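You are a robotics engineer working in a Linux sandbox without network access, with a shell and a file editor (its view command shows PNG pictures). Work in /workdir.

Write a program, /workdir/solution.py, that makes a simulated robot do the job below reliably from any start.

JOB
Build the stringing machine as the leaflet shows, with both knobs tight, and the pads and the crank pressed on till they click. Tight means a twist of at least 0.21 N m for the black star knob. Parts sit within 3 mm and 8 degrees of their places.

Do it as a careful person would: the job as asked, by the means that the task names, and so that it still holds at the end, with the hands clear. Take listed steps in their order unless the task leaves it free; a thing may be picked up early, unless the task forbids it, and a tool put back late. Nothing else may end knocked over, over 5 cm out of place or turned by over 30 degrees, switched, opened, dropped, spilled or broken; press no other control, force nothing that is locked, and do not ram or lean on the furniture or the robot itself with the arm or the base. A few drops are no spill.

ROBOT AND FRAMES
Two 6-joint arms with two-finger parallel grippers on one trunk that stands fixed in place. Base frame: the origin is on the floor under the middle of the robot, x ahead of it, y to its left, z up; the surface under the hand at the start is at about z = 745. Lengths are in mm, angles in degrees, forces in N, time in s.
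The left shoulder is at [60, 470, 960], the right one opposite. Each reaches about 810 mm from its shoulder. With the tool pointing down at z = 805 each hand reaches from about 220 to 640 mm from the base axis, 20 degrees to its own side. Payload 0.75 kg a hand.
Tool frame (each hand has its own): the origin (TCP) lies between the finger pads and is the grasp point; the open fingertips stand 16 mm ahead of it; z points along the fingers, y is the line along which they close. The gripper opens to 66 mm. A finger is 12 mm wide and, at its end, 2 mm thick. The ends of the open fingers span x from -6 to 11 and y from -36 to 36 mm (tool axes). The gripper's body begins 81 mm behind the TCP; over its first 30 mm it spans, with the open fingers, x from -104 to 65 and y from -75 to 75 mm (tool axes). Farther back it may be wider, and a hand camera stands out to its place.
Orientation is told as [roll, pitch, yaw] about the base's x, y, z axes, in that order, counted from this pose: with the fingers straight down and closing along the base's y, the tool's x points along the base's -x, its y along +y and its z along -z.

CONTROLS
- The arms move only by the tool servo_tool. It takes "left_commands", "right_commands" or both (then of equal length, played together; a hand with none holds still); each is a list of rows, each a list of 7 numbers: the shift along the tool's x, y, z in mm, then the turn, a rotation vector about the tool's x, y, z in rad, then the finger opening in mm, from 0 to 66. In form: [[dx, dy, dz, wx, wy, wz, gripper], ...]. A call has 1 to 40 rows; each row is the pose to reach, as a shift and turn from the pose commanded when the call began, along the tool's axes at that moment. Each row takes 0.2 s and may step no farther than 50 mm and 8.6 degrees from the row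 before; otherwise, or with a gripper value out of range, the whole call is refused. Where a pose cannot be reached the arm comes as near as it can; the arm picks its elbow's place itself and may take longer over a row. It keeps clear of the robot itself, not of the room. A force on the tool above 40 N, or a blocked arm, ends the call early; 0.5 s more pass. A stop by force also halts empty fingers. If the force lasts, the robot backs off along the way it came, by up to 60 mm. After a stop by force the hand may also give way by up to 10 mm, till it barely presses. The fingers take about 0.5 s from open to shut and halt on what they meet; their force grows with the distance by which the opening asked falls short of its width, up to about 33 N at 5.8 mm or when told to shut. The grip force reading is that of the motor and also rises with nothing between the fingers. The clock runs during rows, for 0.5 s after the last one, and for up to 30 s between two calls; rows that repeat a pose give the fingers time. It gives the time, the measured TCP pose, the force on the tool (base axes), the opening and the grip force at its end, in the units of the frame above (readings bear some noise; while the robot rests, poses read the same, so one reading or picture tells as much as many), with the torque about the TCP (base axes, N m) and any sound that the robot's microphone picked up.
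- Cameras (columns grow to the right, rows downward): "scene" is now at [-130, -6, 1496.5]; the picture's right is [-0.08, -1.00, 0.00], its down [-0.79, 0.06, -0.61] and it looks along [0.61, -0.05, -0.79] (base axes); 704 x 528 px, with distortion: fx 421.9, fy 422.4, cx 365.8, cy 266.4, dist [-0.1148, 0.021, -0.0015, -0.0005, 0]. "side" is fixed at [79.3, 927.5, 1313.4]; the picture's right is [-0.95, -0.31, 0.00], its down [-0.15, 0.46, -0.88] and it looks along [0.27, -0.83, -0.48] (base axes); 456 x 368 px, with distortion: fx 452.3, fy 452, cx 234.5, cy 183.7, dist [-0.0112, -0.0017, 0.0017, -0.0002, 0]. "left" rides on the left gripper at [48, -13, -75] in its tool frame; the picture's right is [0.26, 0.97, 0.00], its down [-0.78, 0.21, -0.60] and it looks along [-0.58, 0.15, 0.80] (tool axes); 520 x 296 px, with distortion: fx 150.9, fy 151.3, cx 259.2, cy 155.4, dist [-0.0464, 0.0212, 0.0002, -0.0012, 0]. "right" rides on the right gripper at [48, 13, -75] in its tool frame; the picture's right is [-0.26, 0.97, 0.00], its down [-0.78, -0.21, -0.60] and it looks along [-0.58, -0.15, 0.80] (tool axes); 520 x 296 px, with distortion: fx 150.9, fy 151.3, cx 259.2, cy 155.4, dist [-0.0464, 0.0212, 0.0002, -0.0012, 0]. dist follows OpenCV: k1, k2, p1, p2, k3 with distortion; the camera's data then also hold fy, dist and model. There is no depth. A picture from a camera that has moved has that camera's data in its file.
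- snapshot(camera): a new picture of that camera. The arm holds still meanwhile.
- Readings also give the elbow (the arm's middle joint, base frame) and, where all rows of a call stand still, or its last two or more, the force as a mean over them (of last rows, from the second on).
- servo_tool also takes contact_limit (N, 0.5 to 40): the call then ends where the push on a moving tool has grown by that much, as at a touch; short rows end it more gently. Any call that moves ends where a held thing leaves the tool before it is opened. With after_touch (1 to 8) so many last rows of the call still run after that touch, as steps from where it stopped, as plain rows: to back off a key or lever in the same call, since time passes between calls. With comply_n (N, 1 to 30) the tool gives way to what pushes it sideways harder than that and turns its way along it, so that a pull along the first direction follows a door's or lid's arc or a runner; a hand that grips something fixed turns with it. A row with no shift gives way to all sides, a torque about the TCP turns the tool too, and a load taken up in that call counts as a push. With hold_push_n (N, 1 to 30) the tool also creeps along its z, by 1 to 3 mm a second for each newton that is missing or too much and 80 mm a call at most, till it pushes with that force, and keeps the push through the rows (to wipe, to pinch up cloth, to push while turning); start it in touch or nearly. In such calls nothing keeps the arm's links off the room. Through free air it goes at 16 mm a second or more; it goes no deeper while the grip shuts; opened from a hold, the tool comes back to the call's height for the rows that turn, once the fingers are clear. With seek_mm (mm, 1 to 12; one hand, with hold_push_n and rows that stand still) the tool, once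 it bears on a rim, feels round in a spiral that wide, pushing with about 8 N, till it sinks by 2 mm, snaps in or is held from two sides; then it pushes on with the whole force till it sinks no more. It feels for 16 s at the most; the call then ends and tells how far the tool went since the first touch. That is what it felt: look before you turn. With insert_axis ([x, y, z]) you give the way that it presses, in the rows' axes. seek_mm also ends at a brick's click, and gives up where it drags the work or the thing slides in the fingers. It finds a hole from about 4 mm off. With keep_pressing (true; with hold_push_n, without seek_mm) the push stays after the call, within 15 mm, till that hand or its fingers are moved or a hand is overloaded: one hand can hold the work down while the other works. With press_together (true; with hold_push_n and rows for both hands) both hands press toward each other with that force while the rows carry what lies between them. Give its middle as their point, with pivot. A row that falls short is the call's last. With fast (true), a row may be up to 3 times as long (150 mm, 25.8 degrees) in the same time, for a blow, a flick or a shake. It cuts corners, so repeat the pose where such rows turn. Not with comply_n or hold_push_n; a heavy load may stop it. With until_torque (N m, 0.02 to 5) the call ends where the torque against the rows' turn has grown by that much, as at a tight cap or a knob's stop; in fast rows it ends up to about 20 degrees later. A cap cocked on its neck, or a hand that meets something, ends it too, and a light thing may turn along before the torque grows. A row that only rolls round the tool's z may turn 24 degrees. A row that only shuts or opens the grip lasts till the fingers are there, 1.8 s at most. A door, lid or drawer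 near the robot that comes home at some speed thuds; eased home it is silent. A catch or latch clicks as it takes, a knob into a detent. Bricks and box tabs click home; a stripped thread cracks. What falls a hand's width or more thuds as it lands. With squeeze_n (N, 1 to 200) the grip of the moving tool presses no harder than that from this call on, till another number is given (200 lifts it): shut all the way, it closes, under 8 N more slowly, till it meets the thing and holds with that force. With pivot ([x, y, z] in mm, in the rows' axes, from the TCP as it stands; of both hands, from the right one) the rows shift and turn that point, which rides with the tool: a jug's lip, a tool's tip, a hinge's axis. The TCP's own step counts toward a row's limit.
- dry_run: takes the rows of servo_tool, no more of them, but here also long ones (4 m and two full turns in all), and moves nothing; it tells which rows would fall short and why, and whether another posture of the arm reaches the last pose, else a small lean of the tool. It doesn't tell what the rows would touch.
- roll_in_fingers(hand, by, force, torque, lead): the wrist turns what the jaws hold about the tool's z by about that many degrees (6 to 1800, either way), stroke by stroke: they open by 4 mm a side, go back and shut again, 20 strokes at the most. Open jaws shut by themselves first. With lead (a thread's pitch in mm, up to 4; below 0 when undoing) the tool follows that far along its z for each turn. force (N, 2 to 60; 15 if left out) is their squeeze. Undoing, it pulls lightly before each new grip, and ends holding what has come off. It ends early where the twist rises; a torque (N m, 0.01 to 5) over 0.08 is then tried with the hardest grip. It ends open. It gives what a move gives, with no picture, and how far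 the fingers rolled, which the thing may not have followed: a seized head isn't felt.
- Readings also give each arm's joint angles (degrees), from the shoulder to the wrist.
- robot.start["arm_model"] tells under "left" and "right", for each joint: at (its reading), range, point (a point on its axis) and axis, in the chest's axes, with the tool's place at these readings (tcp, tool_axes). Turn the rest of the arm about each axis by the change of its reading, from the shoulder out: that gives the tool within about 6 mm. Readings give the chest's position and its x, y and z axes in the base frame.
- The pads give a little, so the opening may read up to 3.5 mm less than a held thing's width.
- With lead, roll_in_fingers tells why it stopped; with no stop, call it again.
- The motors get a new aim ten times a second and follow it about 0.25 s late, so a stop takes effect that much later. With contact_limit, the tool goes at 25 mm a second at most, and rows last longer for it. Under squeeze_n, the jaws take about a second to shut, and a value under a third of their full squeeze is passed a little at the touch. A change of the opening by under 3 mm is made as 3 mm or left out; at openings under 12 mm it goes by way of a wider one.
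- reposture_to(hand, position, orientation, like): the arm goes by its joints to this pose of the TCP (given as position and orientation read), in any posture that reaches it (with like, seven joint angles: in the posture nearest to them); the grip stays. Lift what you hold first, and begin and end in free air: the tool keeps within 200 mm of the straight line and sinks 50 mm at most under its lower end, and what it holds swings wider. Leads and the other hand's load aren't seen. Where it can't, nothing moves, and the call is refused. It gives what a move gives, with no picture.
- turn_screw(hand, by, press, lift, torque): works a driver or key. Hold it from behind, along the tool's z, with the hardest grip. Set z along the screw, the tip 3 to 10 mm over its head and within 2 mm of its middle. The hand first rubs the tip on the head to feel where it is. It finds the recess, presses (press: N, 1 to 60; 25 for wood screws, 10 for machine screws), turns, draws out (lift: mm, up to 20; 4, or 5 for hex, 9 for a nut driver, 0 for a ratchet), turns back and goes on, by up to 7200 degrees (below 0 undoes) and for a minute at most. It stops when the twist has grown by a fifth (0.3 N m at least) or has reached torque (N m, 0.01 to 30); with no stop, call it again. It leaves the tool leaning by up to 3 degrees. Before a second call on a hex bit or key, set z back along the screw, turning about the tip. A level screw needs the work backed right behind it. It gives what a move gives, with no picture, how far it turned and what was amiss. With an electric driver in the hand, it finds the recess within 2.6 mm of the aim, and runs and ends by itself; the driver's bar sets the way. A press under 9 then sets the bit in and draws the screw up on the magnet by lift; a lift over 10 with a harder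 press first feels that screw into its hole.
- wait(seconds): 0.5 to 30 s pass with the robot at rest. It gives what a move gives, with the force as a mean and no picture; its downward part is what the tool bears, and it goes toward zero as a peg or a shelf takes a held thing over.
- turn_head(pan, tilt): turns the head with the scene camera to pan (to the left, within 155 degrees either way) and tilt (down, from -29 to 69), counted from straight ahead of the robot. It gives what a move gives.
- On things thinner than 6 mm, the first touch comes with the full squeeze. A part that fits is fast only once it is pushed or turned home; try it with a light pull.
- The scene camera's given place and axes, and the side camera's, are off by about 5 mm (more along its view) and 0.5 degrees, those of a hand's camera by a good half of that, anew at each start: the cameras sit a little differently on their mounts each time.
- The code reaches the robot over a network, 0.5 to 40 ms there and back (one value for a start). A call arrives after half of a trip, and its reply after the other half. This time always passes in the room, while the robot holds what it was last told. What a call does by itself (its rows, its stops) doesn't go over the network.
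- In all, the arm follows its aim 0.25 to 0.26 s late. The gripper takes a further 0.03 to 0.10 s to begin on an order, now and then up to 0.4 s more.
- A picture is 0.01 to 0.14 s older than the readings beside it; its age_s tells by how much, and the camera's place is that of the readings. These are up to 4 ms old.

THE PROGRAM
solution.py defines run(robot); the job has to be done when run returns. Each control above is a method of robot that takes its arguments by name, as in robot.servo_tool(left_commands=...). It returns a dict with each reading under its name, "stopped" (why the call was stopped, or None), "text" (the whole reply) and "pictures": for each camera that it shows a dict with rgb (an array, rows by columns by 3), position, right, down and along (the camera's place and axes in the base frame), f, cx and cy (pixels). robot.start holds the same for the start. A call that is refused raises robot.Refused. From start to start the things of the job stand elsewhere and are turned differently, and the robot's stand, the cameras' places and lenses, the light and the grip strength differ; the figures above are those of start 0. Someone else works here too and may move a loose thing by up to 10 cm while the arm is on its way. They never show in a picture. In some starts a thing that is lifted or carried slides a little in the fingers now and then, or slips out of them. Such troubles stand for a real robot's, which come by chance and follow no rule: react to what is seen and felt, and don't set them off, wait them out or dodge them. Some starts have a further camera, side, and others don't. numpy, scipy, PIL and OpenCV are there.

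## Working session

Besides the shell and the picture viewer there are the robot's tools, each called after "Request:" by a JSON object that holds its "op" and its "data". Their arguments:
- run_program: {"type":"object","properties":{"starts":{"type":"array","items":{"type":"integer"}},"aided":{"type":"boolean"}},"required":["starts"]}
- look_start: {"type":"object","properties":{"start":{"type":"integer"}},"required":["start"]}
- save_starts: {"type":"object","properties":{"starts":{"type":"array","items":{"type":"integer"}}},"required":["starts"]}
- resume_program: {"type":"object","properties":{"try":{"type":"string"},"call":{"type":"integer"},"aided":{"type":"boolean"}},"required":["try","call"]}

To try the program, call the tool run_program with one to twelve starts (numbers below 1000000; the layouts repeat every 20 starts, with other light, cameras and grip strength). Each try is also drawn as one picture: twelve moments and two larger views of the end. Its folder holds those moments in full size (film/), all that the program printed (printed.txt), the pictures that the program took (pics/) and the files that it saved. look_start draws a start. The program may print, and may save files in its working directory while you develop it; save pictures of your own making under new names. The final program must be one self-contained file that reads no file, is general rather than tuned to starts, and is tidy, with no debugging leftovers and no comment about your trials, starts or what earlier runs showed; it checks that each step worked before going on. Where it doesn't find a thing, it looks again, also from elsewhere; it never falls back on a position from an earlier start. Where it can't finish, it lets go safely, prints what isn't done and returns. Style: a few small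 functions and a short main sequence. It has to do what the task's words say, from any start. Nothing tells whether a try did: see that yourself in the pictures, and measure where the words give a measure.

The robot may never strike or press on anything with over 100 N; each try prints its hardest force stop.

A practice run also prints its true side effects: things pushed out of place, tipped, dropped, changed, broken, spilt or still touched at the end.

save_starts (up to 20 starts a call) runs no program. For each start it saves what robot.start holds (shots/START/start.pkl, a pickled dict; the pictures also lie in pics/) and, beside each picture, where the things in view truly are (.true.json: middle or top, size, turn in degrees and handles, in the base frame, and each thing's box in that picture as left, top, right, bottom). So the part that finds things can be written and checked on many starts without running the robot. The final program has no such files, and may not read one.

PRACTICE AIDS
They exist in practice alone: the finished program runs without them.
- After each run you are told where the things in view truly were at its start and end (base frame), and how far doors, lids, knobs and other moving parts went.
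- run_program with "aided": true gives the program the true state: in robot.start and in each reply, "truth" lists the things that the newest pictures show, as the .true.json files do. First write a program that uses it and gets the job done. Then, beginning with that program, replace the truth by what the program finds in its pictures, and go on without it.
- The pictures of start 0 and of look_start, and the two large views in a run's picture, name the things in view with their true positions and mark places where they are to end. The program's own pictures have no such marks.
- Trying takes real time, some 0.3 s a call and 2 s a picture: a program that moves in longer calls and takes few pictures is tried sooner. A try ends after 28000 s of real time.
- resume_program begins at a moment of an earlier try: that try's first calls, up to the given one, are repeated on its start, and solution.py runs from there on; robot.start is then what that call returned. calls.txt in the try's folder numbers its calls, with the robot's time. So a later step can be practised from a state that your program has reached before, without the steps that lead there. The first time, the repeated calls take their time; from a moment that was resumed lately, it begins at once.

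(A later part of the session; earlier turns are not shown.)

```bash
cd /workdir && cat src/g_world.py src/j_steps.py src/k_hands.py
```

```text
# ---------------------------------------------------------------- the workplace and moves through it


class World:
    """The arms, the fixed things, and the parts as far as they have been seen."""

    def __init__(self, robot):
        self.robot, self.arms = robot, [Arm(robot, "left"), Arm(robot, "right")]
        self.base, self.boards, self.furniture, self.loose, self.built = None, [], [], [], []
        self.other_hand, self.last_seen, self.failed_grips = [], None, []
        self.arms[0].other, self.arms[1].other = self.arms[::-1]

    def things(self, without=()):
        return [b for b in (self.base, *self.boards, *self.loose, *self.built) if b not in without]

    def nearer_arm(self, spot):
        return min(self.arms, key=lambda arm: np.linalg.norm(spot - shoulder(arm.side)))

    def lacking(self, kind):
        return kind.count - sum(part.kind is kind for part in self.loose + self.built)

    def missing(self):
        return [kind for kind in KINDS.values() if self.lacking(kind) and len(kind.grips.poses)]

    def ground(self, points):
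        """The height of the table, the board or the base under each point."""
        heights = np.full(len(points), TABLE)
        for body in (*self.boards, self.base):
            slab, local = body.shape.hulls[0], carry(inverse(body.pose), points)
            heights[((local > slab.min(0)) & (local < slab.max(0)))[:, :2].all(1)] = TABLE + slab[:, 2].max()
        return heights

    def room(self, bodies, without=(), within=25.0):
        """The least gap between the bodies and everything else."""
        lowest = min(carry(body.pose, body.shape.corners)[:, 2].min() for body in bodies)
        return clearance(bodies, self.things(without) + self.furniture + self.other_hand, min(within, lowest - TABLE))

    def moving_with(self, arm, tool):
        return hand_at(tool, arm.opening) + ([Body(arm.held.shape, tool @ arm.in_hand)] if arm.held else [])

    def raised(self, arm, joints, by):
        """The joint angles with the wrist swung up about the shoulder, but not in over it."""
        reach, height = wrist_place(joints)
        inward = reach - np.sqrt(max(reach ** 2 + height ** 2 - (height + by) ** 2, min(reach, 220) ** 2))
        tool, _, points = chain(arm.side, joints)
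        step = (joints_for(arm.side, shifted(tool, Z * by - inward * unit((points[4] - points[0]) * (1 - Z)))) - joints)[1:3]
        lifted = joints + np.r_[0, step, 0, -step.sum() * np.cos(joints[3]), 0]
        return np.clip(lifted, JOINT_RANGE[0] + 7 * DEG, JOINT_RANGE[1] - 7 * DEG)

    def route_room(self, arm, corners, enough):
        least = enough
        for a, b in zip(corners, corners[1:]):
            count = int(abs(b - a).sum() / (5 * DEG)) + 2
            for k in range(1, count):
                least = self.room(self.moving_with(arm, arm.tool(a + (b - a) * k / count)), (), least)
        return least

    def travel(self, arm, goal):
        """Takes the arm to the joint angles in goal by the lowest route that keeps clear."""
        if not arm.other.pressing:
            self.park(arm.other)
        if arm.adrift:
            arm.jump_to(arm.joints)
        ends = [self.room(self.moving_with(arm, arm.tool(joints)), (), 28) for joints in (arm.joints, goal)]
        best = None
        for height in (0, 930, 980, 1040, 1100, 1170):
            corners = [self.raised(arm, joints, height - arm.tool(joints)[2, 3])
                       for joints in (arm.joints, goal) if arm.tool(joints)[2, 3] < height] + [goal]
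            room = self.route_room(arm, [arm.joints, *corners], min(ends))
            if best is None or room > best[0] + 1:
                best = room, corners
            if room >= min(ends) - 1:
                break
        if best[0] < min(ends[0] - 2, 3):
            raise Setback(f"the {arm.name} arm has no clear way")
        if not arm.follow(best[1], 0.7 if arm.held else 1.0):
            raise Setback(f"the {arm.name} arm was stopped on its way")
        if abs(arm.joints - goal).max() > 2.5 * DEG:
            arm.jump_to(goal)

    def park(self, arm):
        if abs(arm.joints - parked(arm.side)).max() > 10 * DEG:
            if arm.adrift:
                arm.jump_to(arm.joints)
            arm.follow([self.raised(arm, arm.joints, max(0.0, 1010 - arm.tool()[2, 3])), parked(arm.side)], 0.7 if arm.held else 1.0)

    def look_at(self, arm, spot, distance=170, earlier=(), wanted=None, without=()):
        """Takes a hand picture of the spot, along the wanted sight or from another side than the earlier views."""
        others = [unit(spot - view.pose[:3, 3]) for view in earlier]
        choices = []
        for out, aside, roll, far in itertools.product(range(-30, 61, 15), (-36, -18, 0, 18, 36), range(-150, 151, 50), (0, 50)):
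            tool = looking(arm, spot, hand_axes(arm, spot, out, aside, roll), distance + far)
            joints = in_reach(arm, tool)
            if joints is not None:
                eye = carry(tool, camera_mount(arm.side)[:3, 3])
                sight = unit(spot - eye)
                cost = abs(joints - arm.joints).max() * 0.3 + far / 60 + 4 * max(0, 0.8 + sight[2])
                cost += sum(12 * max(0, sight @ other - 0.78) for other in others)
                choices.append((cost + (0 if wanted is None else 12 * (1 - sight @ wanted)), joints, tool, eye))
        screens = [b for b in self.things(without) + self.furniture + self.other_hand
                   if b.shape.distance(carry(inverse(b.pose), [spot]), 12) >= 12]
        for _, joints, tool, eye in sorted(choices, key=lambda choice: choice[0]):
            blocked = any(b.shape.hides(carry(inverse(b.pose), eye), carry(inverse(b.pose), [spot]), 4)[0] for b in screens)
            if not blocked and self.room(self.moving_with(arm, tool)) > 18 and arm.may_go(tool):
                self.travel(arm, joints)
                return arm.look()
        raise Setback(f"the {arm.name} hand can't look at {spot.round()}")

    def look_round(self, part, sights=(None, None)):
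        """Close pictures of a part from several sides."""
        arm, views = self.nearer_arm(part.middle()), []
        arm.opening = OPEN
        for wanted in sights:
            with contextlib.suppress(Setback):
                views.append(self.look_at(arm, part.middle(), 150 + min(part.shape.radius, 80), views, wanted, [part]))
        return views

    def measure(self, views, without=(), held=()):
        """Sets the views and the built parts right by each other."""
        for view in views:
            view.sure = sureness(0.7, 0.15)
            view.blockers += self.other_hand
        fit(views, self.things([*self.loose, *without]), [*self.loose, *without, *held], (4, 2.5, 1.5))

    def cover(self, spots, views=()):
        """Adds hand pictures to the views till each spot has been seen twice from near by."""
        views = list(views)
        for arm in self.arms:
            open_spots = spots[(spots[:, 1] - self.base.pose[1, 3] + 40) * arm.side > 0]
            while True:
                open_spots = open_spots[sum((view.shows(open_spots) for view in views), np.zeros(len(open_spots))) < 2]
                if not len(open_spots):
                    break
                near = np.linalg.norm(open_spots[:, None] - open_spots, axis=2) < 90
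                best = np.argmax(near.sum(1) - np.linalg.norm(open_spots - arm.tool()[:3, 3], axis=1) / 100)
                with contextlib.suppress(Setback):
                    views.append(self.look_at(arm, open_spots[best], 250, wanted=-Z))
                open_spots = np.delete(open_spots, best, 0)
        return views

    def scene(self, pan=0):
        """A picture from the head with the arms out of the way, set right by the base and the boards."""
        self.robot.turn_head(pan=pan, tilt=52)
        view = View(self.robot.snapshot(camera="scene")["pictures"]["scene"])
        if self.base:
            view.sure, view.blockers = sureness(5, 0.5), self.furniture[:1]
            fit([view], [self.base, *self.boards], (), (5, 3, 2, 1.5))
        return view

    def get_bearings(self):
        """Finds the base and the boards and calibrates both arms. Gives the pictures taken."""
        for arm in self.arms:
            arm.jump_to(parked(arm.side))
        for pan in (0, 15, -15, 30, -30):
            view = self.scene(pan)
            self.base = find_base(view)
            if self.base:
                break
        else:
            raise Setback("the machine's base is not to be seen")
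        self.boards = find_boards(view, self.base)
        views = []
        for arm in self.arms:
            taken = []
            for turn, enough in ((0, 0.65), (25, 0.6), (-25, 0.5)):
                taken += calibration_views(arm, self.base, turn)
                self.park(arm)
                if calibrate(arm, taken, self.base, self.boards) > enough:
                    break
            else:
                raise Setback(f"the {arm.name} camera's pictures don't fit the base")
            views += taken
        for board in self.boards:
            board.sure = None
        foot = (self.arms[0].errors[6:9] + self.arms[1].errors[6:9]) / 2
        self.furniture = [Body(PLATE, pose(foot)), Body(LEAFLET, self.base.pose)]
        return views


def table_spots(world, deck=False, spacing=50):
    """Spots over the boards, the table round them and, if asked, the machine's deck, where parts may lie."""
    spots = carry(world.base.pose, [(x, y, 15) for x in range(-440, 580, spacing) for y in range(-270, 200, spacing)
                                    if x < -165 or x > 275 or y < (150 if deck else -70)])
    return spots[spots[:, 0] > world.furniture[0].pose[0, 3] + 205]


# ---------------------------------------------------------------- the leaflet

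PITCH = 1.25
SEATED = 2.6
TIGHT = 0.62  # N m as read, of which up to 0.2 are the joints' friction


class Step:
    """A part's place on the base or on an earlier step's part.

    entries are the heights over its seat at which it meets a tip or a shoulder; play is how far it can turn there.
    locks is the step whose part it keeps from turning.
    """

    def __init__(self, kind, on, at, entries, play=0.5, locks=None):
        self.kind, self.on, self.at, self.entries, self.play, self.locks = KINDS[kind], on, at, entries, play, locks
        self.clicks, self.screws = kind in ("pad", "crank"), kind == "knob"
        self.part, self.fast, self.done = None, False, False

    def parent(self, world):
        return self.on.part if self.on else world.base

    def seat(self, world):
        return self.parent(world).pose @ self.at

    def hold(self, world, part, offset):
        """Counts the part as built, at an offset from its seat."""
        self.part, part.parent, part.guess = part, self.parent(world), self.at @ offset
        part.pose = self.seat(world) @ offset
        part.sure = sureness([0.5, 0.5, 0.05], [0.05, 0.05, self.play])
        world.built.append(part)

    def take_back(self, world):
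        """Counts the part as a loose one again."""
        part, self.part = self.part, None
        part.parent, part.sure, part.even, part.inspected = None, None, False, True
        world.built.remove(part)
        world.loose.append(part)

    def side(self, world):
        """The side of the arm that has to do it while the other holds the bar down; 0 if that needs no holding."""
        return np.sign(self.seat(world)[1, 3] - world.base.pose[1, 3]) if self.on else 0


def leaflet():
    bar = Step("bar", None, flat(0, 0, DECK + 12), (24,), 1.5)
    forks = [Step("fork", bar, flat(x, 0, 59, np.pi * (x > 0)), (23, 8), 3) for x in (-POST, POST)]
    return [Step("ring", None, flat(0, 0, DECK), (36,)), bar, Step("pin", None, flat(*BUSH, DECK + 3.7), (22, 8.3), locks=bar),
            *(Step("tower", bar, flat(x, 0, 14), (68, 53), 3) for x in (-POST, POST)), *forks,
            *(Step("knob", bar, flat(fork.at[0, 3], 0, 68.2), (14,), 8, fork) for fork in forks),
            *(Step("pad", fork, flat(*pin, 9.2), (13,)) for fork in forks[::-1] for pin in FORK_PINS),
            Step("wheel", None, flat(*SPINDLE, DECK + 46), (54, 43.5)),
            Step("drum", None, flat(*SPINDLE, DECK + 56.2), (44, 33)),
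            Step("crank", None, flat(*SPINDLE, DECK + 90), (10,), 3)]


# ---------------------------------------------------------------- taking and setting down


def search(world, spots, views=(), floors=FLOORS):
    find_parts(world, world.cover(spots, views), spots, floors)


def search_for_missing(world):
    """Looks for missing parts round the place where one was last seen, and then all over the table."""
    spots = table_spots(world, True)
    apart = np.linalg.norm((spots - world.last_seen)[:, :2], axis=1)
    left = spots[:, 1] > world.base.pose[1, 3]
    nearer = left == (world.last_seen[1] > world.base.pose[1, 3])
    for chosen in (apart < 130, apart < 260, nearer, ~nearer):
        if world.missing() and chosen.any():
            search(world, spots[chosen])


def inspect(world, part):
    """Refits a loose part to close pictures, those of a lying pad along its bore; forgets it if it isn't there."""
    bore = part.pose[:3, 2]
    sights = (unit(bore - 0.7 * Z), unit(-bore - 0.7 * Z), -Z) if part.kind.name == "pad" and abs(bore[2]) < 0.7 else [None] * 3
    views = world.look_round(part, sights)
    world.loose.remove(part)
    world.last_seen = part.middle()
    seen = improved(world, part, views) if views else part
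    if seen.merit < 0.4:
        raise Setback(f"the {part.kind.name} is no longer where it was")
    part.pose, part.merit, part.even, part.inspected = seen.pose, seen.merit, seen.even, True
    world.loose.append(part)


def sight(world, arm):
    """Measures how the part lies in the hand. Gives the step from where the arm takes its tool to be to where it is.

    It counts as slid or swung round in the fingers only if that fits the picture clearly better, a small part the more so.
    """
    shape, view = arm.held.shape, arm.look()
    world.measure([view], held=[Body(shape, view.tool @ arm.in_hand, margin=3)])
    for finger in view.blockers[:2]:
        finger.margin = 0.5
    tool = view.pose @ inverse(arm.mount())
    axes, tries = np.kron(np.eye(2), tool[:3, :3]), []
    firm = axes @ sureness([0.65, 0.5, 0.4], [0.4, 0.8, 0.7]) @ axes.T
    firm = np.linalg.inv(np.linalg.inv(firm) + np.diag([0, 0, 1, 0, 0, 0]))
    slack = axes @ sureness([2, 0.6, 2], [0.6, 5, 0.7]) @ axes.T
    doubt = np.clip((20 / shape.radius) ** 2, 0.03, 0.35)
    starts = [(slid, 0, firm, 0.08 * (slid > 0) + slid / 100) for slid in (0, 3, 6, 9)]
    starts += [(slid, swung, slack, doubt + slid / 50) for slid in (0, 5) for swung in (0, -10, 10)]
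    for slid, swung, sure, handicap in starts:
        at = tool @ pose(Z * 10, spin(Y * swung * DEG)) @ pose(-Z * 10) @ arm.as_taken
        body = Body(shape, shifted(at, -Z * slid), sure)
        fit([view], [body], (), (2.5, 1.5) if sure is firm else (4, 2.5, 1.5), still=True)
        tries.append((np.divide(*agreement([view], [body])) - handicap, body.pose))
    arm.in_hand = inverse(tool) @ max(tries, key=lambda t: t[0])[1]
    return tool @ inverse(view.tool)


def take(world, arm, source, index):
    """Takes and lifts a loose part. False if a look from above asks for a closer look and a new plan."""
    part, grip, width = source.part, source.grips.poses[index[2]], source.grips.widths[index[2]]
    part.pose, arm.opening = source.poses[index[1]], source.openings[index]
    world.travel(arm, arm.joints_to(backed_off(part.pose @ grip, 60)))
    view = arm.look()
    seen = Part(part.kind, part.pose)
    seen.sure = sureness([2, 2, 0.05], [0.05, 0.05, 3]) if part.even else sureness(1, 2)
    fit([view], [seen], world.things([part]), (3, 2, 1.5), still=True)
    world.loose.remove(part)
    there = merit(world, seen, [view])
    world.loose.append(part)
    if there < (0.15 if part.inspected else 0.4):
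        part.inspected, part.merit = False, 0.0
        return False
    part.pose, world.last_seen = seen.pose, seen.middle()
    tool = part.pose @ grip
    start = backed_off(tool, np.clip(carry(part.pose, part.shape.corners)[:, 2].max() - tool[2, 3] + 22, 10, 30))
    world.loose.remove(part)
    world.failed_grips.append(tool)
    arm.slide_to(start)
    arm.settle(start, 1.2)
    if not arm.slide_to(tool, 0.25) or arm.above(tool) > 3.5:
        raise Setback(f"the fingers didn't get down to the {part.kind.name}")
    arm.fingers_to(0)
    if not width - 6.5 < arm.gap < width + 4.5:
        raise Setback(f"the fingers closed to {arm.gap:.0f} mm on the {part.kind.name}")
    off = gap_between(inverse(arm.tool()) @ part.pose, inverse(grip))
    arm.held, arm.in_hand, arm.width = part, nudged(inverse(grip), off * [1, 0, 1, 0, 1, 0]), arm.gap
    arm.as_taken, arm.load = arm.in_hand, source.grips.load
    world.failed_grips.pop()
    arm.slide_to(shifted(arm.tool(), Z * 55))
    return True


def hover(world, arm, place, height):
    """Brings the held part to a height over its place, which is a function as that place is measured anew.

    Gives the tool pose that has the part in its place.
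    """
    world.travel(arm, arm.joints_to(arm.sparing(shifted(place() @ inverse(arm.in_hand), Z * (height + 10)))))
    world.last_seen = place()[:3, 3]
    tool = inverse(sight(world, arm)) @ place() @ inverse(arm.in_hand)
    if leeway(arm.joints_to(tool)) < -4 or world.room(hand_at(tool, arm.gap)[:1], (), 3) < 2:
        raise Setback(f"the {arm.held.kind.name} has shifted too far in the hand")
    arm.slide_to(shifted(tool, Z * height))
    return tool


def let_go(world, arm, rise):
    part, arm.held, arm.load = arm.held, None, 0.0
    wide = min(arm.width + 20, OPEN)
    arm.fingers_to(wide if clearance(hand_at(arm.tool(), wide), world.loose, 4) > 3 else min(arm.width + 11, OPEN))
    arm.slide_to(backed_off(arm.tool(), rise))
    return part


def put(world, arm, at):
    tool = hover(world, arm, lambda: at, 24)
    arm.settle(shifted(tool, Z * 18), 1.5)
    arm.slide_to(shifted(tool, -Z * 1.5), 0.2)
    part = let_go(world, arm, 45)
    part.pose, part.merit, part.even, part.inspected = at, 0.0, True, False
    world.loose.append(part)


def put_aside(world, arm):
    """Sets what the hand holds on a free spot that suits the way it is held, or else back where it was taken."""
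    grips = Grips(arm.held.shape, [(inverse(arm.in_hand), arm.width + 2, 0.0)], -np.inf)
    stops = stops_for(world, arm.held, arm.tool()[:3, 3], side=arm.side, grips=grips)
    for stop in sorted(stops, key=lambda stop: stop.costs.min()):
        with contextlib.suppress(Setback):
            return put(world, arm, stop.poses[stop.best()[1]])
    return put(world, arm, arm.held.pose)


def fetch(world, kind, side, goal_for, help_out):
    """Takes a part of the kind in a grip that suits its goal, setting it down on the way where that is needed.

    help_out puts the other hand in its place by the goal. Gives the arm and the pose that the part is to have.
    """
    parts = sorted((part for part in world.loose if part.kind is kind), key=lambda part: -side * part.middle()[1])
    for _ in range(10):
        if not parts:
            break
        part = parts[0]
        if not (part.plain() or part.inspected):
            inspect(world, part)
        goal = goal_for(part)
        legs = next_leg(world, part, goal)[1]
        if not legs:
            part.inspected, part.merit = False, 0.0
            parts.pop(0)
            continue
        source, target, hand, grip = legs[0]
        arm, at = world.arms[hand], target.poses[target.choice(hand, grip)[1]]
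        index = source.choice(hand, grip)
        if target is goal and crowding(lifting(source.tools[index[1:]], 60), goal.beside) < 2:
            help_out()
        else:
            let_up(world)
        if take(world, arm, source, index):
            if target is goal:
                help_out()
                return arm, at
            put(world, arm, at)
    raise Setback(f"no {kind.name} could be taken")


def touch(world, arm, tool):
    """Sets the shut fingertips down at the pose."""
    arm.opening = 0.0
    world.travel(arm, arm.joints_to(drawn_back(tool, 40)))
    arm.slide_to(shifted(tool, Z * 12))
    arm.settle(shifted(tool, Z * 7), 1.5)
    arm.slide_to(shifted(tool, -Z * 2), 0.2)


def hold_down(world, arm, tool):
    if tool is not None and not arm.pressing:
        touch(world, arm, tool)
        arm.pressing, world.other_hand = 18.0, hand_at(arm.tool(), 0)
        arm.bear_down(arm.pressing)


def let_up(world):
    for arm in world.arms:
        if arm.pressing:
            arm.slide_to(shifted(arm.tool(), Z * 12), 0.25)
            arm.pressing, world.other_hand = 0.0, []
            arm.slide_to(drawn_back(arm.tool(), 30))
```

```bash
cd /workdir && cat src/e_arm.py src/c_kin.py && cat dbg.py pk.py
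```

```text
# ---------------------------------------------------------------- an arm that learns its own errors

OPEN = 66.0
FRICTION = np.array([0.3, 0.22, 0.2, 0.11, 0.1, 0.3]) * DEG
STIFFNESS = np.array([75, 220, 210, 55, 92, 55])
ERROR_SPREADS = np.r_[[2.5 * DEG] * 6, 9, 9, 7, [0.5 * DEG] * 3, [2.5] * 3, [0.4 * DEG] * 3]


class Setback(Exception):
    """A step did not work out and has to be tried anew."""


def hand_at(tool, opening):
    return [Body(HOUSING, tool)] + [Body(FINGERS[s], tool @ pose((0, s * opening / 2, 0))) for s in (1, -1)]


def sag(side, joints, load=0.0):
    """How far the soft joints give way under the arm's own weight and a load in N."""
    tool, axes, points = chain(side, joints)
    out = (points - points[0])[:, :2] @ [np.cos(joints[0]), -side * np.sin(joints[0])]
    torques = (np.cross(tool[:3, 3] - points, -Z * load) * axes).sum(1) / 1000
    return np.array([0, out[4] / 400, (out[4] - out[2]) / 545, 0, 0, 0]) * DEG + torques / STIFFNESS


class Arm:
    """One arm. Tool poses are true ones, in the frame in which the table and the machine's base are placed.

    errors holds the joints' offsets, the step of the arm's foot and the step of the camera on its mount.
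    """

    def __init__(self, robot, name):
        self.robot, self.name, self.side = robot, name, 1 if name == "left" else -1
        self.errors = np.zeros(18)
        self.opening, self.way, self.trim = OPEN, np.ones(6), np.zeros(6)
        self.held, self.as_taken, self.in_hand, self.width, self.load, self.other = None, None, None, 0.0, 0.0, None
        self.pressing, self.adrift, self.clicked = 0.0, False, False
        self.note(robot.start)
        self.aim = self.joints
        camera = chain(self.side, self.joints)[0] @ camera_mount(self.side)
        self.picture_offset = np.array(robot.start["pictures"][name]["position"]) - camera[:3, 3]

    def note(self, reply):
        self.reply = reply
        self.joints = joints_for(self.side, pose_as_read(self.reading("position"), self.reading("orientation")))
        self.gap = self.reading("finger_gap")
        self.clicked |= bool(re.search("heard:.*(snap|click)", reply["text"]))

    def reading(self, what):
        return self.reply[f"{self.name}_{what}"]

    def foot(self):
        place = pose(shoulder(self.side))
        return nudged(place, self.errors[6:12]) @ inverse(place)

    def mount(self):
        return nudged(camera_mount(self.side), self.errors[12:])

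    def tool(self, joints=None):
        return self.foot() @ chain(self.side, (self.joints if joints is None else joints) + self.errors[:6])[0]

    def joints_to(self, tool):
        return joints_for(self.side, inverse(self.foot()) @ tool) - self.errors[:6]

    def camera_steps(self, joints):
        """The camera's pose, and its step (6 x 18) for each of the errors."""
        tool = self.tool(joints)
        camera = tool @ self.mount()
        foot = levered(camera[:3, 3] - shoulder(self.side))
        turns = joint_steps(self.side, joints + self.errors[:6], camera[:3, 3] - self.errors[6:9])
        return camera, np.c_[turns, foot, np.kron(np.eye(2), tool[:3, :3])]

    def look(self):
        view = View(self.robot.snapshot(camera=self.name)["pictures"][self.name])
        view.joints = joints_for(self.side, shifted(view.told, -self.picture_offset) @ inverse(camera_mount(self.side)))
        view.gap = self.gap
        self.place_view(view)
        return view

    def place_view(self, view, rest=np.zeros(6)):
        """Sets the view's pose by what the arm has learnt, but for the step in rest."""
        view.tool = self.tool(view.joints)
        view.guess, view.sure = view.tool @ self.mount(), sureness(0.4, 0.12)
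        view.pose = nudged(view.guess, rest)
        view.blockers = [Body(FINGERS[s], view.tool @ pose((0, s * view.gap / 2, 0)), margin=2.5) for s in (1, -1)]

    def correct(self, step, views):
        self.errors = self.errors + step
        for view in views:
            self.place_view(view, gap_between(view.pose, view.guess))

    def send(self, aims, **options):
        """Commands the joint angles in aims one after the other, with rows put in where a step is too long."""
        path = [self.aim]
        for aim in aims:
            step = gap_between(chain(self.side, aim)[0], chain(self.side, path[-1])[0])
            count = int(max(np.linalg.norm(step[:3]) / 44, np.linalg.norm(step[3:]) / (8 * DEG))) + 1
            path += list(np.linspace(path[-1], aim, count + 1)[1:])
        for first in range(1, len(path), 40):
            stopped = self.play(path[first:first + 40], options)
            if stopped:
                break
        if self.held and self.gap < self.width - 6:
            name, self.held, self.load = self.held.kind.name, None, 0.0
            raise Setback(f"the {name} slipped out of the {self.name} hand")
        return not stopped

    def rows_to(self, tools):
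        steps = [inverse(chain(self.side, self.aim)[0]) @ tool for tool in tools]
        return {f"{self.name}_commands": [[*map(float, np.r_[step[:3, 3], spin_of(step), self.opening])] for step in steps]}

    def may_go(self, tool):
        """Whether the robot lets the hand come this near to its own body."""
        tool = shifted(chain(self.side, self.joints_to(tool))[0], -2 * (X + Z))
        return (clearance(hand_at(tool, OPEN), [Body(PLATE, np.eye(4))], 45) >= 45
                or "no clear posture" not in self.robot.dry_run(**self.rows_to([tool]))["text"])

    def play(self, aims, options):
        """One call of servo_tool. A stop takes the commands of both arms back to where the arms are."""
        reply = self.robot.servo_tool(**self.rows_to([chain(self.side, aim)[0] for aim in aims]), **options)
        self.aim = aims[-1]
        for arm in (self, self.other):
            arm.note(reply)
            if reply["stopped"]:
                arm.lose_track()
        astray = abs(self.aim - self.joints).max() > 10 * DEG
        if astray or "hold_push_n" in options:
            self.lose_track()
        if reply["stopped"] and self.other.pressing and not self.pressing:
            self.other.bear_down(self.other.pressing)
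            self.note(reply)
        return reply["stopped"] or astray

    def aims_for(self, path):
        """Commands that lead the joints along the path in spite of sag and friction."""
        aims, last = [], self.joints
        self.way[1] *= not self.overtaxed(self.tool())
        for joints in path:
            moving = abs(joints - last) > 0.2 * DEG
            self.way, last = np.where(moving, np.sign(joints - last), self.way), np.where(moving, joints, last)
            give = sag(self.side, joints, self.load)
            aims.append(joints - give + self.trim + (FRICTION + 0.42 * abs(give)) * self.way)
        return aims

    def follow(self, corners, pace=1.0):
        """Goes through the joint angles in corners, gently at both ends. False if it was stopped."""
        corners = np.array([self.joints, *corners])
        lengths = [max(abs(b - a).max() / (6 * DEG), abs(b - a).sum() / (7 * DEG),
                       np.linalg.norm(gap_between(self.tool(b), self.tool(a))[:3]) / 32, 1e-3)
                   for a, b in zip(corners, corners[1:])]
        marks = np.r_[0, np.cumsum(lengths)] / pace
        count = int(np.ceil(marks[-1])) + 2
        speeds = np.minimum(1, np.minimum(np.arange(count) + 1, count - np.arange(count)) / 2.5)
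        times = np.cumsum(speeds) / speeds.sum() * marks[-1]
        return self.send(self.aims_for(np.array([np.interp(times, marks, column) for column in corners.T]).T))

    def overtaxed(self, tool):
        """Whether the shoulder is too weak to lift the load from this pose."""
        return self.load > 0 and self.reach(tool) > 585

    def sparing(self, tool):
        """The pose, tipped inward about the held part as far as it takes for an overtaxed shoulder not to rise."""
        if self.overtaxed(tool) and self.overtaxed(self.tool()):
            pivot = pose((tool @ self.in_hand)[:3, 3])
            axis = unit(np.cross(Z, pivot[:3, 3] - shoulder(self.side)))
            tools = np.array([pivot @ pose(axes=spin(axis * tip * DEG)) @ inverse(pivot) @ tool for tip in np.arange(0, 9, 0.1)])
            return tools[abs(self.joints_to(tools)[:, 1] - self.joints[1]).argmin()]
        return tool

    def slide_to(self, tool, pace=0.4):
        """Moves the tool in a straight line."""
        here = self.tool()
        step = gap_between(self.sparing(tool), here)
        count = int(np.linalg.norm(step[:3]) / 25) + 1
        return self.follow([self.joints_to(nudged(here, step * (k + 1) / count)) for k in range(count)], pace)

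    def settle(self, tool, within=1.0):
        """Backs off a little and comes again from above till the tool rests at the pose. Tells if it got near."""
        way = np.where(self.joints_to(tool) - self.joints_to(shifted(tool, Z * 10)) < -0.05 * DEG, -1, 1)
        way[1] *= not self.overtaxed(tool)
        for count, gain in enumerate((0, 0.7, 0.5, 0.4, 0.3, 0.3, 0.3, 0.3, 0.3)):
            if self.miss(tool) < within * (1 + count / 10):
                break
            goal = self.joints_to(self.sparing(tool))
            error = goal - self.joints
            self.trim = self.trim + error * np.where((abs(error) > 0.6 * DEG) & (gain > 0), 0.8, gain)
            self.send(self.aims_for([goal - way * DEG * back for back in (0.7, 0.7, 0.45, 0.2, 0.0)]))
        return self.miss(tool) < 2.5

    def miss(self, tool):
        """How far the tool is off the pose, counting mostly what lies sideways."""
        return np.linalg.norm(gap_between(self.tool(), self.sparing(tool)) * [1, 1, 0.3, 35, 35, 35])

    def reach(self, at):
        """How far out from the shoulder the pose is."""
        return np.linalg.norm((at[:3, 3] - shoulder(self.side))[:2])

    def above(self, tool):
        """How far the tool is over the pose."""
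        return self.tool()[2, 3] - tool[2, 3]

    def jump_to(self, joints):
        """Goes by the joints in free air, which also makes the commanded pose known again."""
        aim = joints - sag(self.side, joints, self.load)
        tool = chain(self.side, aim)[0]
        turns = Rotation.from_matrix(tool[:3, :3] @ POINTING_DOWN).as_euler("xyz", degrees=True)
        try:
            self.note(self.robot.reposture_to(hand=self.name, position=tool[:3, 3].tolist(), orientation=turns.tolist(),
                                              like=np.insert(aim / DEG, 2, 0).tolist()))
            self.aim, self.trim, self.adrift = aim, np.zeros(6), False
        except self.robot.Refused:
            self.lose_track()

    def lose_track(self):
        """Takes the commanded pose to be where the arm is."""
        self.aim, self.trim, self.adrift = self.joints - sag(self.side, self.joints, self.load), np.zeros(6), True

    def fingers_to(self, opening):
        self.opening = opening
        self.send([self.aim] * 2)

    def bear_down(self, force):
        """From a touch, builds up a straight downward push with the spring of the joints."""
        steps = [sag(self.side, self.joints, share * force) - sag(self.side, self.joints) for share in (0.2, 0.45, 0.7, 0.9, 1, 1)]
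        return self.send([self.aim + step for step in steps])

    def seek(self, force, width=4):
        return self.send([self.aim] * 3, hold_push_n=force, seek_mm=width, insert_axis=(-self.tool()[2, :3]).tolist())


# ---------------------------------------------------------------- the arms' kinematics

HAND_LENGTH = 199.7
LINKS = np.array([[0, 0, 0], [60, 0, 300], [0, 0, 0], [0, 0, 300], [0, 0, 0], [0, 0, HAND_LENGTH]])
JOINT_RANGE = np.array([[-175, -104, 2, -175, -105, -175], [175, 70, 178, 175, 126, 175]]) * DEG
POINTING_DOWN = np.diag([-1.0, 1, -1])


def shoulder(side):
    """side is 1 for the left arm and -1 for the right."""
    return np.array([60, 470 * side, 960.0])


def chain(side, joints):
    """The tool's pose, and each joint's axis and a point on it."""
    axes, points, turn, place = [], [], np.eye(3), shoulder(side)
    for axis, angle, link in zip((-side * Z, Y, Y, -side * Z, Y, -side * Z), joints, LINKS):
        axes.append(turn @ axis)
        points.append(place)
        turn = turn @ spin(axis * angle)
        place = place + turn @ link
    return pose(place, turn), np.array(axes), np.array(points)


def joints_for(side, tool):
    """The elbow-up joint angles for a tool pose, or for a stack of them; out of reach, those of the stretched arm."""
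    x, y, z = np.moveaxis(tool[..., :3, 3] - HAND_LENGTH * tool[..., :3, 2] - shoulder(side), -1, 0)
    azimuth, reach = np.arctan2(y, x), np.hypot(x, y)
    upper, crook = np.hypot(60, 300), np.arctan2(60, 300)
    bend = np.arccos(np.clip((reach ** 2 + z ** 2 - upper ** 2 - 300 ** 2) / (600 * upper), -1, 1))
    lift = np.arctan2(reach, z) - np.arctan2(300 * np.sin(bend), upper + 300 * np.cos(bend))
    ca, sa, cp, sp = np.cos(azimuth), np.sin(azimuth), np.cos(lift + bend), np.sin(lift + bend)
    forearm = np.stack([cp * ca, cp * sa, -sp, -sa, ca, 0 * ca, sp * ca, sp * sa, cp], -1).reshape(*x.shape, 3, 3)
    rest = forearm @ tool[..., :3, :3]
    return np.stack([-side * azimuth, lift - crook, bend + crook, -side * np.arctan2(rest[..., 1, 2], rest[..., 0, 2]),
                     np.arccos(np.clip(rest[..., 2, 2], -1, 1)), -side * np.arctan2(rest[..., 2, 1], -rest[..., 2, 0])], -1)


def wrist_place(joints):
    """How far out from the shoulder and how far over it the wrist is."""
    upper, fore = joints[..., 1], joints[..., 1] + joints[..., 2]
    return 60 * np.cos(upper) + 300 * (np.sin(upper) + np.sin(fore)), 300 * (np.cos(upper) + np.cos(fore)) - 60 * np.sin(upper)


def joint_steps(side, joints, point):
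    """The step (6 x 6) that a point riding with the hand makes for each joint's turn."""
    _, axes, points = chain(side, joints)
    return np.c_[np.cross(axes, point - points), axes].T


def pose_as_read(position, orientation):
    return pose(position, Rotation.from_euler("xyz", orientation, degrees=True).as_matrix() @ POINTING_DOWN)


def camera_mount(side):
    axes = np.array([[side * 0.256, 0.9667, 0], [-0.7755, side * 0.2053, -0.597], [-0.5772, side * 0.1528, 0.8022]])
    return pose((48, -13 * side, -75), Rotation.from_matrix(axes.T).as_matrix())

# ======== development harness (not part of the final program)
import pickle,time,builtins,traceback,resource
np.set_printoptions(precision=1,suppress=True,linewidth=200)
RESUME=None
TR=open('trace.txt','w');VIEWS=[];D=[1,1,1,57.3,57.3,57.3];G={}
NAMES={'white bearing ring':'ring','turntable bar':'bar','yellow lock pin':'pin','black tower':'tower','support fork':'fork','toothed wheel':'wheel','green string drum':'drum','black star knob':'knob','red side pad':'pad','winding crank':'crank'}
class Spy:
    def __init__(s,r): s.r=r;s.start=r.start;s.Refused=r.Refused;s.n=RESUME[1] if RESUME else 0;s.t=0;s.truth=[];s.np=0
    def __getattr__(s,n):
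        f=getattr(s.r,n)
        def g(**k):
            s.n+=1
            try: rep=f(**k)
            except s.Refused as e: s.n-=1;tr('REFUSED',n,e);raise
            s.t=rep.get('t',s.t);s.truth=rep.get('truth',s.truth) if n=='snapshot' else s.truth
            ex=[l.replace('the commanded pose is now the measured one','').replace('tool went since the first touch','').replace('it sank and bears again, or is held from two sides','sank').replace('stopped in row','stop')[:130] for l in rep['text'].split('\n') if not l.startswith(('t:','left','right','chest','head','stops so far'))]
            if ex and n!='snapshot': tr('   >',*ex)
            return rep
        return g
def tr(*a): builtins.print('%d/%.0f'%(G['r'].n,G['r'].t),*a,file=TR,flush=True)
def print(*a): builtins.print(G['r'].n,*a);tr('PRINT',*a)
def lean(t): return int(np.degrees(np.arccos(np.clip(-t[2,2],-1,1))))
def truth(name,near):
    w=G['w'];off=w.furniture[0].pose[:3,3]*[1,1,0];ts=[t for t in G['r'].truth if NAMES.get(t['name'])==name]
    if not ts: return ''
    t=min(ts,key=lambda t:np.linalg.norm(t['centre']+off-near));return 'T%s y%.0f t%.0f'%(t['centre']+off-near,t['yaw'],t['tilt'])
def wrap(owner,name,after):
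    f=globals()[name] if owner is None else getattr(owner,name)
    def g(*a,**k):
        pre=after.pre(*a) if hasattr(after,'pre') else None
        r=f(*a,**k);after(r,*a,**({'pre':pre} if hasattr(after,'pre') else {}));return r
    globals().__setitem__(name,g) if owner is None else setattr(owner,name,g)
def barturn(w): b=G['steps'][1].part;return wrapped(yaw_of(inverse(w.base.pose)@b.pose),np.pi)/DEG if b else 0
def F(a): return 'F%s'%np.array(a.reading('contact_force'))
def snapshot_world(w): return dict(loose=[(p.kind.name,p.pose,p.merit,p.even,p.inspected) for p in w.loose],built=[(p.kind.name,p.pose) for p in w.built],held=[(a.held.kind.name,a.in_hand) if a.held else None for a in w.arms])
class Lite:
    def __init__(s,v): s.v=v
    def freeze(s):
        if s.v is not None: v=s.v;s.d=dict(pose=v.pose,tool=v.tool,gap=v.gap,joints=v.joints,told=v.told);s.v=None
def _look(v,a):
    VIEWS.append((G['r'].n,a.name,Lite(v),snapshot_world(G['w'])))
    if G['w'].furniture:
        for e in VIEWS[:-4]: e[2].freeze()
wrap(Arm,'look',_look)
CALLS=[]
def _play(r,a,*x):
    for b in (a,a.other): CALLS.append((G['r'].n,b.side,b is a,b.adrift,b.load,b.aim,b.joints,np.r_[b.reading('contact_force'),b.reading('ft_torque')],b.reading('joint angles')))
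wrap(Arm,'play',_play)
wrap(None,'merit',lambda r,*a:(G.__setitem__('m',r),G.setdefault('ms',[]).append(r)))
wrap(None,'take',lambda r,w,a,s,i:tr('take',s.part.kind.name,a.name,r,'merit %.2f lean %d open %d gap %.1f'%(G['m'],lean(s.tools[i[1:]]),s.openings[i],a.gap),s.part.middle()))
wrap(None,'inspect',lambda r,w,p:tr('inspect',p.kind.name,'%.2f'%p.merit,p.even,p.middle(),p.pose[:3,2],truth(p.kind.name,p.middle())))
def _sight(r,w,a,pre): at=r@a.tool()@a.in_hand;g=gap_between(at,r@a.tool()@a.as_taken)*D;G['sight']='moved %s/%.0f %s bar %.1f'%(g[:3],np.linalg.norm(g[3:]),truth(a.held.kind.name,carry(at,a.held.shape.middle)),yaw_of(inverse(w.base.pose)@w.built[1].pose)/DEG if 0 else barturn(w));VIEWS[-1][3].update(snapshot_world(w))
_sight.pre=lambda *a:0
wrap(None,'sight',_sight)
def _peck(r,a,t,ab,lv,f): tr('  peck' if f else '  feel',G.pop('sight',''),'lean',lean(t),'set',G.pop('set',''),'end',gap_between(a.tool(),t)[:2],'lv %.0f'%lv,r if r is None else '%.1f'%(r-lv))
wrap(None,'peck',_peck)
wrap(Arm,'settle',lambda r,a,t,w=0:G.update(set=gap_between(a.tool(),t)[:2]))
wrap(Arm,'settle',lambda r,a,t,w=0:r or tr('  settle failed',gap_between(a.tool(),t)*D))
wrap(None,'lower',lambda r,a,t,s:tr(' lower',r,gap_between(a.tool(),t)*D,F(a)))
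wrap(None,'press',lambda r,a,l:tr(' press',r,F(a)))
wrap(Arm,'bear_down',lambda r,a,f:tr('  bear',a.name,f,F(a)) if f>5 or a.clicked or a.reading('contact_force')[2]>24 else None)
wrap(None,'put',lambda r,w,a,at:tr('put',G.pop('sight',''),at[:3,3],at[:3,2]))
def _gauge(r,w,s,pre): tr('gauge',s.kind.name,'%.1f'%r,gap_between(inverse(s.seat(w))@s.part.pose,np.eye(4))*D,'m %.2f'%max(G['ms'][pre:]),truth(s.kind.name,s.part.middle()));VIEWS[-1][3].update(snapshot_world(w));VIEWS[-2][3].update(snapshot_world(w))
_gauge.pre=lambda *a:len(G.get('ms',[]))
wrap(None,'gauge',_gauge)
wrap(None,'tighten',lambda r,a,s,h:tr(' tighten',r,'h %.1f'%h,'M %.2f'%a.reading('ft_torque')[2],'gap',a.gap,'angle %.0f'%s.angle(a.tool())))
wrap(None,'plan_strokes',lambda r,*a:tr('strokes',r.span,lean(r.grip)))
wrap(None,'straighten',lambda r,*a:r or tr('straightened'))
def _found(r,w,v,s,f,pre): tr('found',len(v),'views',[(p.kind.name,*p.middle().round().astype(int).tolist(),round(float(p.merit),2)) for p in w.loose if p not in pre],'missing',[k.name for k in w.missing()])
_found.pre=lambda w,*a:list(w.loose)
wrap(None,'find_parts',_found)
def save_state(w,steps):
    d=dict(base=w.base.pose,boards=[b.pose for b in w.boards],fur=[b.pose for b in w.furniture],last=w.last_seen,arms=[{k:getattr(a,k) for k in ('errors','picture_offset','aim','trim','way','opening','adrift')} for a in w.arms],
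           steps=[(s.fast,s.done,(s.part.pose,s.part.guess) if s.part else None) for s in steps],**snapshot_world(w))
    pickle.dump(d,open('state_%d.pkl'%G['r'].n,'wb'))
def load_state(w,steps,fn):
    d=pickle.load(open(fn,'rb'));w.base=Body(BASE,d['base']);w.boards=[Body(BOARDS[s],p) for s,p in zip((1,-1),d['boards'])];w.furniture=[Body(s,p) for s,p in zip((PLATE,LEAFLET),d['fur'])];w.last_seen=d['last']
    for a,e in zip(w.arms,d['arms']): a.__dict__.update(e)
    for n,p,m,e,i in d['loose']: q=Part(KINDS[n],p);q.merit,q.even,q.inspected=m,e,i;w.loose.append(q)
    for s,(f,dn,p) in zip(steps,d['steps']):
        s.fast,s.done=f,dn
        if p: s.hold(w,Part(s.kind,p[0]),inverse(s.at)@p[1]);s.part.pose=p[0]
_persist,_leaflet,_World,_survey,_run=persist,leaflet,World,survey,run
def persist(w,action,*a,**k):
    if action is advance:
        if a[0].done: return True
        save_state(w,G['steps']);tr('=====',a[0].kind.name)
    return _persist(w,action,*a,**k)
def leaflet(): G['steps']=_leaflet();return G['steps']
def World(r): G['w']=_World(r);return G['w']
def survey(w):
    if RESUME: load_state(w,G['steps'],'/workdir/runs/%s/state_%d.pkl'%RESUME)
    else: _survey(w)
def run(robot):
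    r=G['r']=Spy(robot);t0=time.time()
    if RESUME: r.start=dict(r.start,pictures={h:{'position':[0,0,0]} for h in ('left','right')})
    try: _run(r)
    except Exception: tr(traceback.format_exc());raise
    finally:
        w=G['w'];pickle.dump(dict(base=w.base and w.base.pose,boards=[b.pose for b in w.boards],fur=[b.pose for b in w.furniture],calls=CALLS,errors=[a.errors for a in w.arms],views=[v.freeze() or dict(n=n,hand=h,**v.d,**s) for n,h,v,s in VIEWS]),open('views.pkl','wb'))
        builtins.print('calls',r.n,'robot %.0f s'%r.t,'real %.0f s'%(time.time()-t0),'MB',resource.getrusage(resource.RUSAGE_SELF).ru_maxrss//1024)
# pk.py RUN lo hi : short trace
import re,sys
for l in open('runs/%s/trace.txt'%sys.argv[1]):
    m=re.match(r'(\d+)/\d+ +(.*)',l)
    if m and int(sys.argv[2])<=int(m[1])<=int(sys.argv[3]) and 'bear' not in l:
        s=re.sub(r' +',' ',m[2]).replace('[ ','[').replace('. ',' ').replace('.]',']').replace('-0 ','0 ').replace('the force on the tool passed its limit at 40 N (the readings are from after the stop); ','40N').replace('moved ','')
        print(m[1],s[:int(sys.argv[4]) if len(sys.argv)>4 else 170])
```

```bash
cd /workdir && grep -n "=====" runs/048_start65/trace.txt | tail -40; cat runs/048_start65/printed.txt | tail
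```

```text
3:66/184 ===== ring
11:110/327 ===== bar
20:135/380 ===== pin
28:170/485 ===== tower
37:219/630 ===== tower
48:283/781 ===== fork
56:319/860 ===== fork
75:425/1153 ===== knob
94:587/1619 ===== knob
110:745/2069 ===== pad
155:835/2218 ===== pad
170:893/2344 ===== pad
181:943/2476 ===== pad
203:1018/2610 ===== wheel
208:1040/2666 ===== drum
213:1061/2710 ===== crank
76 trying again: the ring is no longer where it was
231 trying again: the tower slipped out of the right hand
1076 trying again: the fingers closed to 0 mm on the crank
1404 not done: crank
calls 1404 robot 3399 s real 2521 s MB 428
```

```bash
cd /workdir && python pk.py 048_start65 1061 1404 | grep -v "every row" | head -70
```

```text
1061 gauge drum -0.9 [0.1 -0.6 0 0 0 0 ] m 0.60 T[-3.6 1.7 -0.9] y103 t0
1061 ===== crank
1067 inspect crank 0.54 False [339.7 -592.2 773.6] [-0.3 -0.9 0 ] T[-8.7 2.9 -9.6] y-20 t90
1076 PRINT trying again: the fingers closed to 0 mm on the crank
1088 found 5 views [('crank', 335, -592, 765, 0.64)] missing []
1095 inspect crank 0.52 True [335.2 -591.6 764.8] [-0.3 -0.9 0 ] T[-4.3 2.3 -0.8] y-20 t90
1104 take crank right True merit 0.53 lean 39 open 34 gap 16.4 [335.8 -591.9 764.8]
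1113 put [-0.2 0.5 0.8]/0 T[-3.7 3.5 -2.3] y-178 t5 bar -0.2 [544.5 -468.5 754 ] [0 0 1]
1119 inspect crank 0.42 True [521.3 -467 774 ] [0 0 1] T[-5.4 5.7 0 ] y-179 t0
1129 take crank right True merit 0.35 lean 0 open 40 gap 21.7 [520.5 -467.2 774 ]
1134 feel [-0.2 -0.2 0 ]/0 T[-3.6 1.5 -0.2] y-90 t4 bar -0.1 lean 0 set [-1.4 0.4] end [-0.5 1.2] lv 10 -1.3
1142 peck [-0.4 -0.2 -0.1]/0 T[-3.6 1.3 0.2] y-90 t4 bar -0.1 lean 0 set [0 -0.3] end [0.2 -0.3] lv 8 -5.7
1143 lower True [-0.1 -0.1 1.4 0.1 -0.1 0.1] F[-0.5 -1.4 6.7]
1152 press False F[-3.9 -2.3 3.4]
1153 > heard: snap
1158 gauge crank 0.5 [0.3 -0.4 0 0 0 -0.4] m 0.65 T[-3.6 2.4 -0.7] y-90 t0
1172 press False F[9.5 2.6 6.1]
1177 gauge crank 1.3 [0.1 -0.5 0 0 0 -0.4] m 0.63 T[-3.5 2.2 -0.7] y-90 t0
1190 press False F[0.6 -1.1 6.6]
1195 gauge crank 1.6 [0 -0.5 0 0 0 -0.1] m 0.62 T[-3.6 2.1 -0.7] y-90 t0
1209 press False F[6.1 1.1 9.7]
1214 gauge crank 1.5 [0.1 -0.6 0 0 0 -0.4] m 0.63 T[-3.4 2.2 -0.7] y-90 t0
1228 press False F[4.5 0.4 6.7]
1233 gauge crank 1.6 [0.2 -0.6 0 0 0 -0.4] m 0.64 T[-3.5 2.3 -0.7] y-90 t0
1246 press False F[3.1 1.9 6.9]
1251 gauge crank 1.7 [0.1 -0.6 0 0 0 -0.4] m 0.64 T[-3.4 2.2 -0.7] y-90 t0
1266 press False F[4.8 0.5 11 ]
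1271 gauge crank 1.4 [0 -0.6 0 0 0 -0.3] m 0.64 T[-3.5 2.1 -0.7] y-90 t0
1286 press False F[5.7 -0.2 9.5]
1291 gauge crank 1.4 [0.1 -0.5 0 0 0 -0.3] m 0.63 T[-3.6 2.2 -0.7] y-90 t0
1305 press False F[2.5 0 2.3]
1310 gauge crank 1.2 [0 -0.6 0 0 0 -0.4] m 0.63 T[-3.4 2.1 -0.7] y-90 t0
1323 press False F[-2 1.1 1.9]
1328 gauge crank 1.4 [0.1 -0.5 0 0 0 -0.2] m 0.62 T[-3.5 2.1 -0.7] y-90 t0
1343 > stop 6 (right hand): the force on the tool passed its limit at 41 N (the readings are from after the stop); 
1344 press False F[3.4 -1.2 8 ]
1350 gauge crank 1.7 [0.1 -0.5 0 0 0 -0.5] m 0.63 T[-3.5 2.1 -0.7] y-90 t0
1365 press False F[4.4 1.4 6 ]
1370 gauge crank 1.3 [0.1 -0.6 0 0 0 -0.3] m 0.62 T[-3.5 2.2 -0.7] y-90 t0
1384 press False F[4.4 1.7 8.4]
1389 gauge crank 1.3 [0.1 -0.5 0 0 0 -0.4] m 0.61 T[-3.5 2.1 -0.7] y-90 t0
1402 press False F[-3.4 -2.7 9.5]
1404 PRINT not done: crank
```

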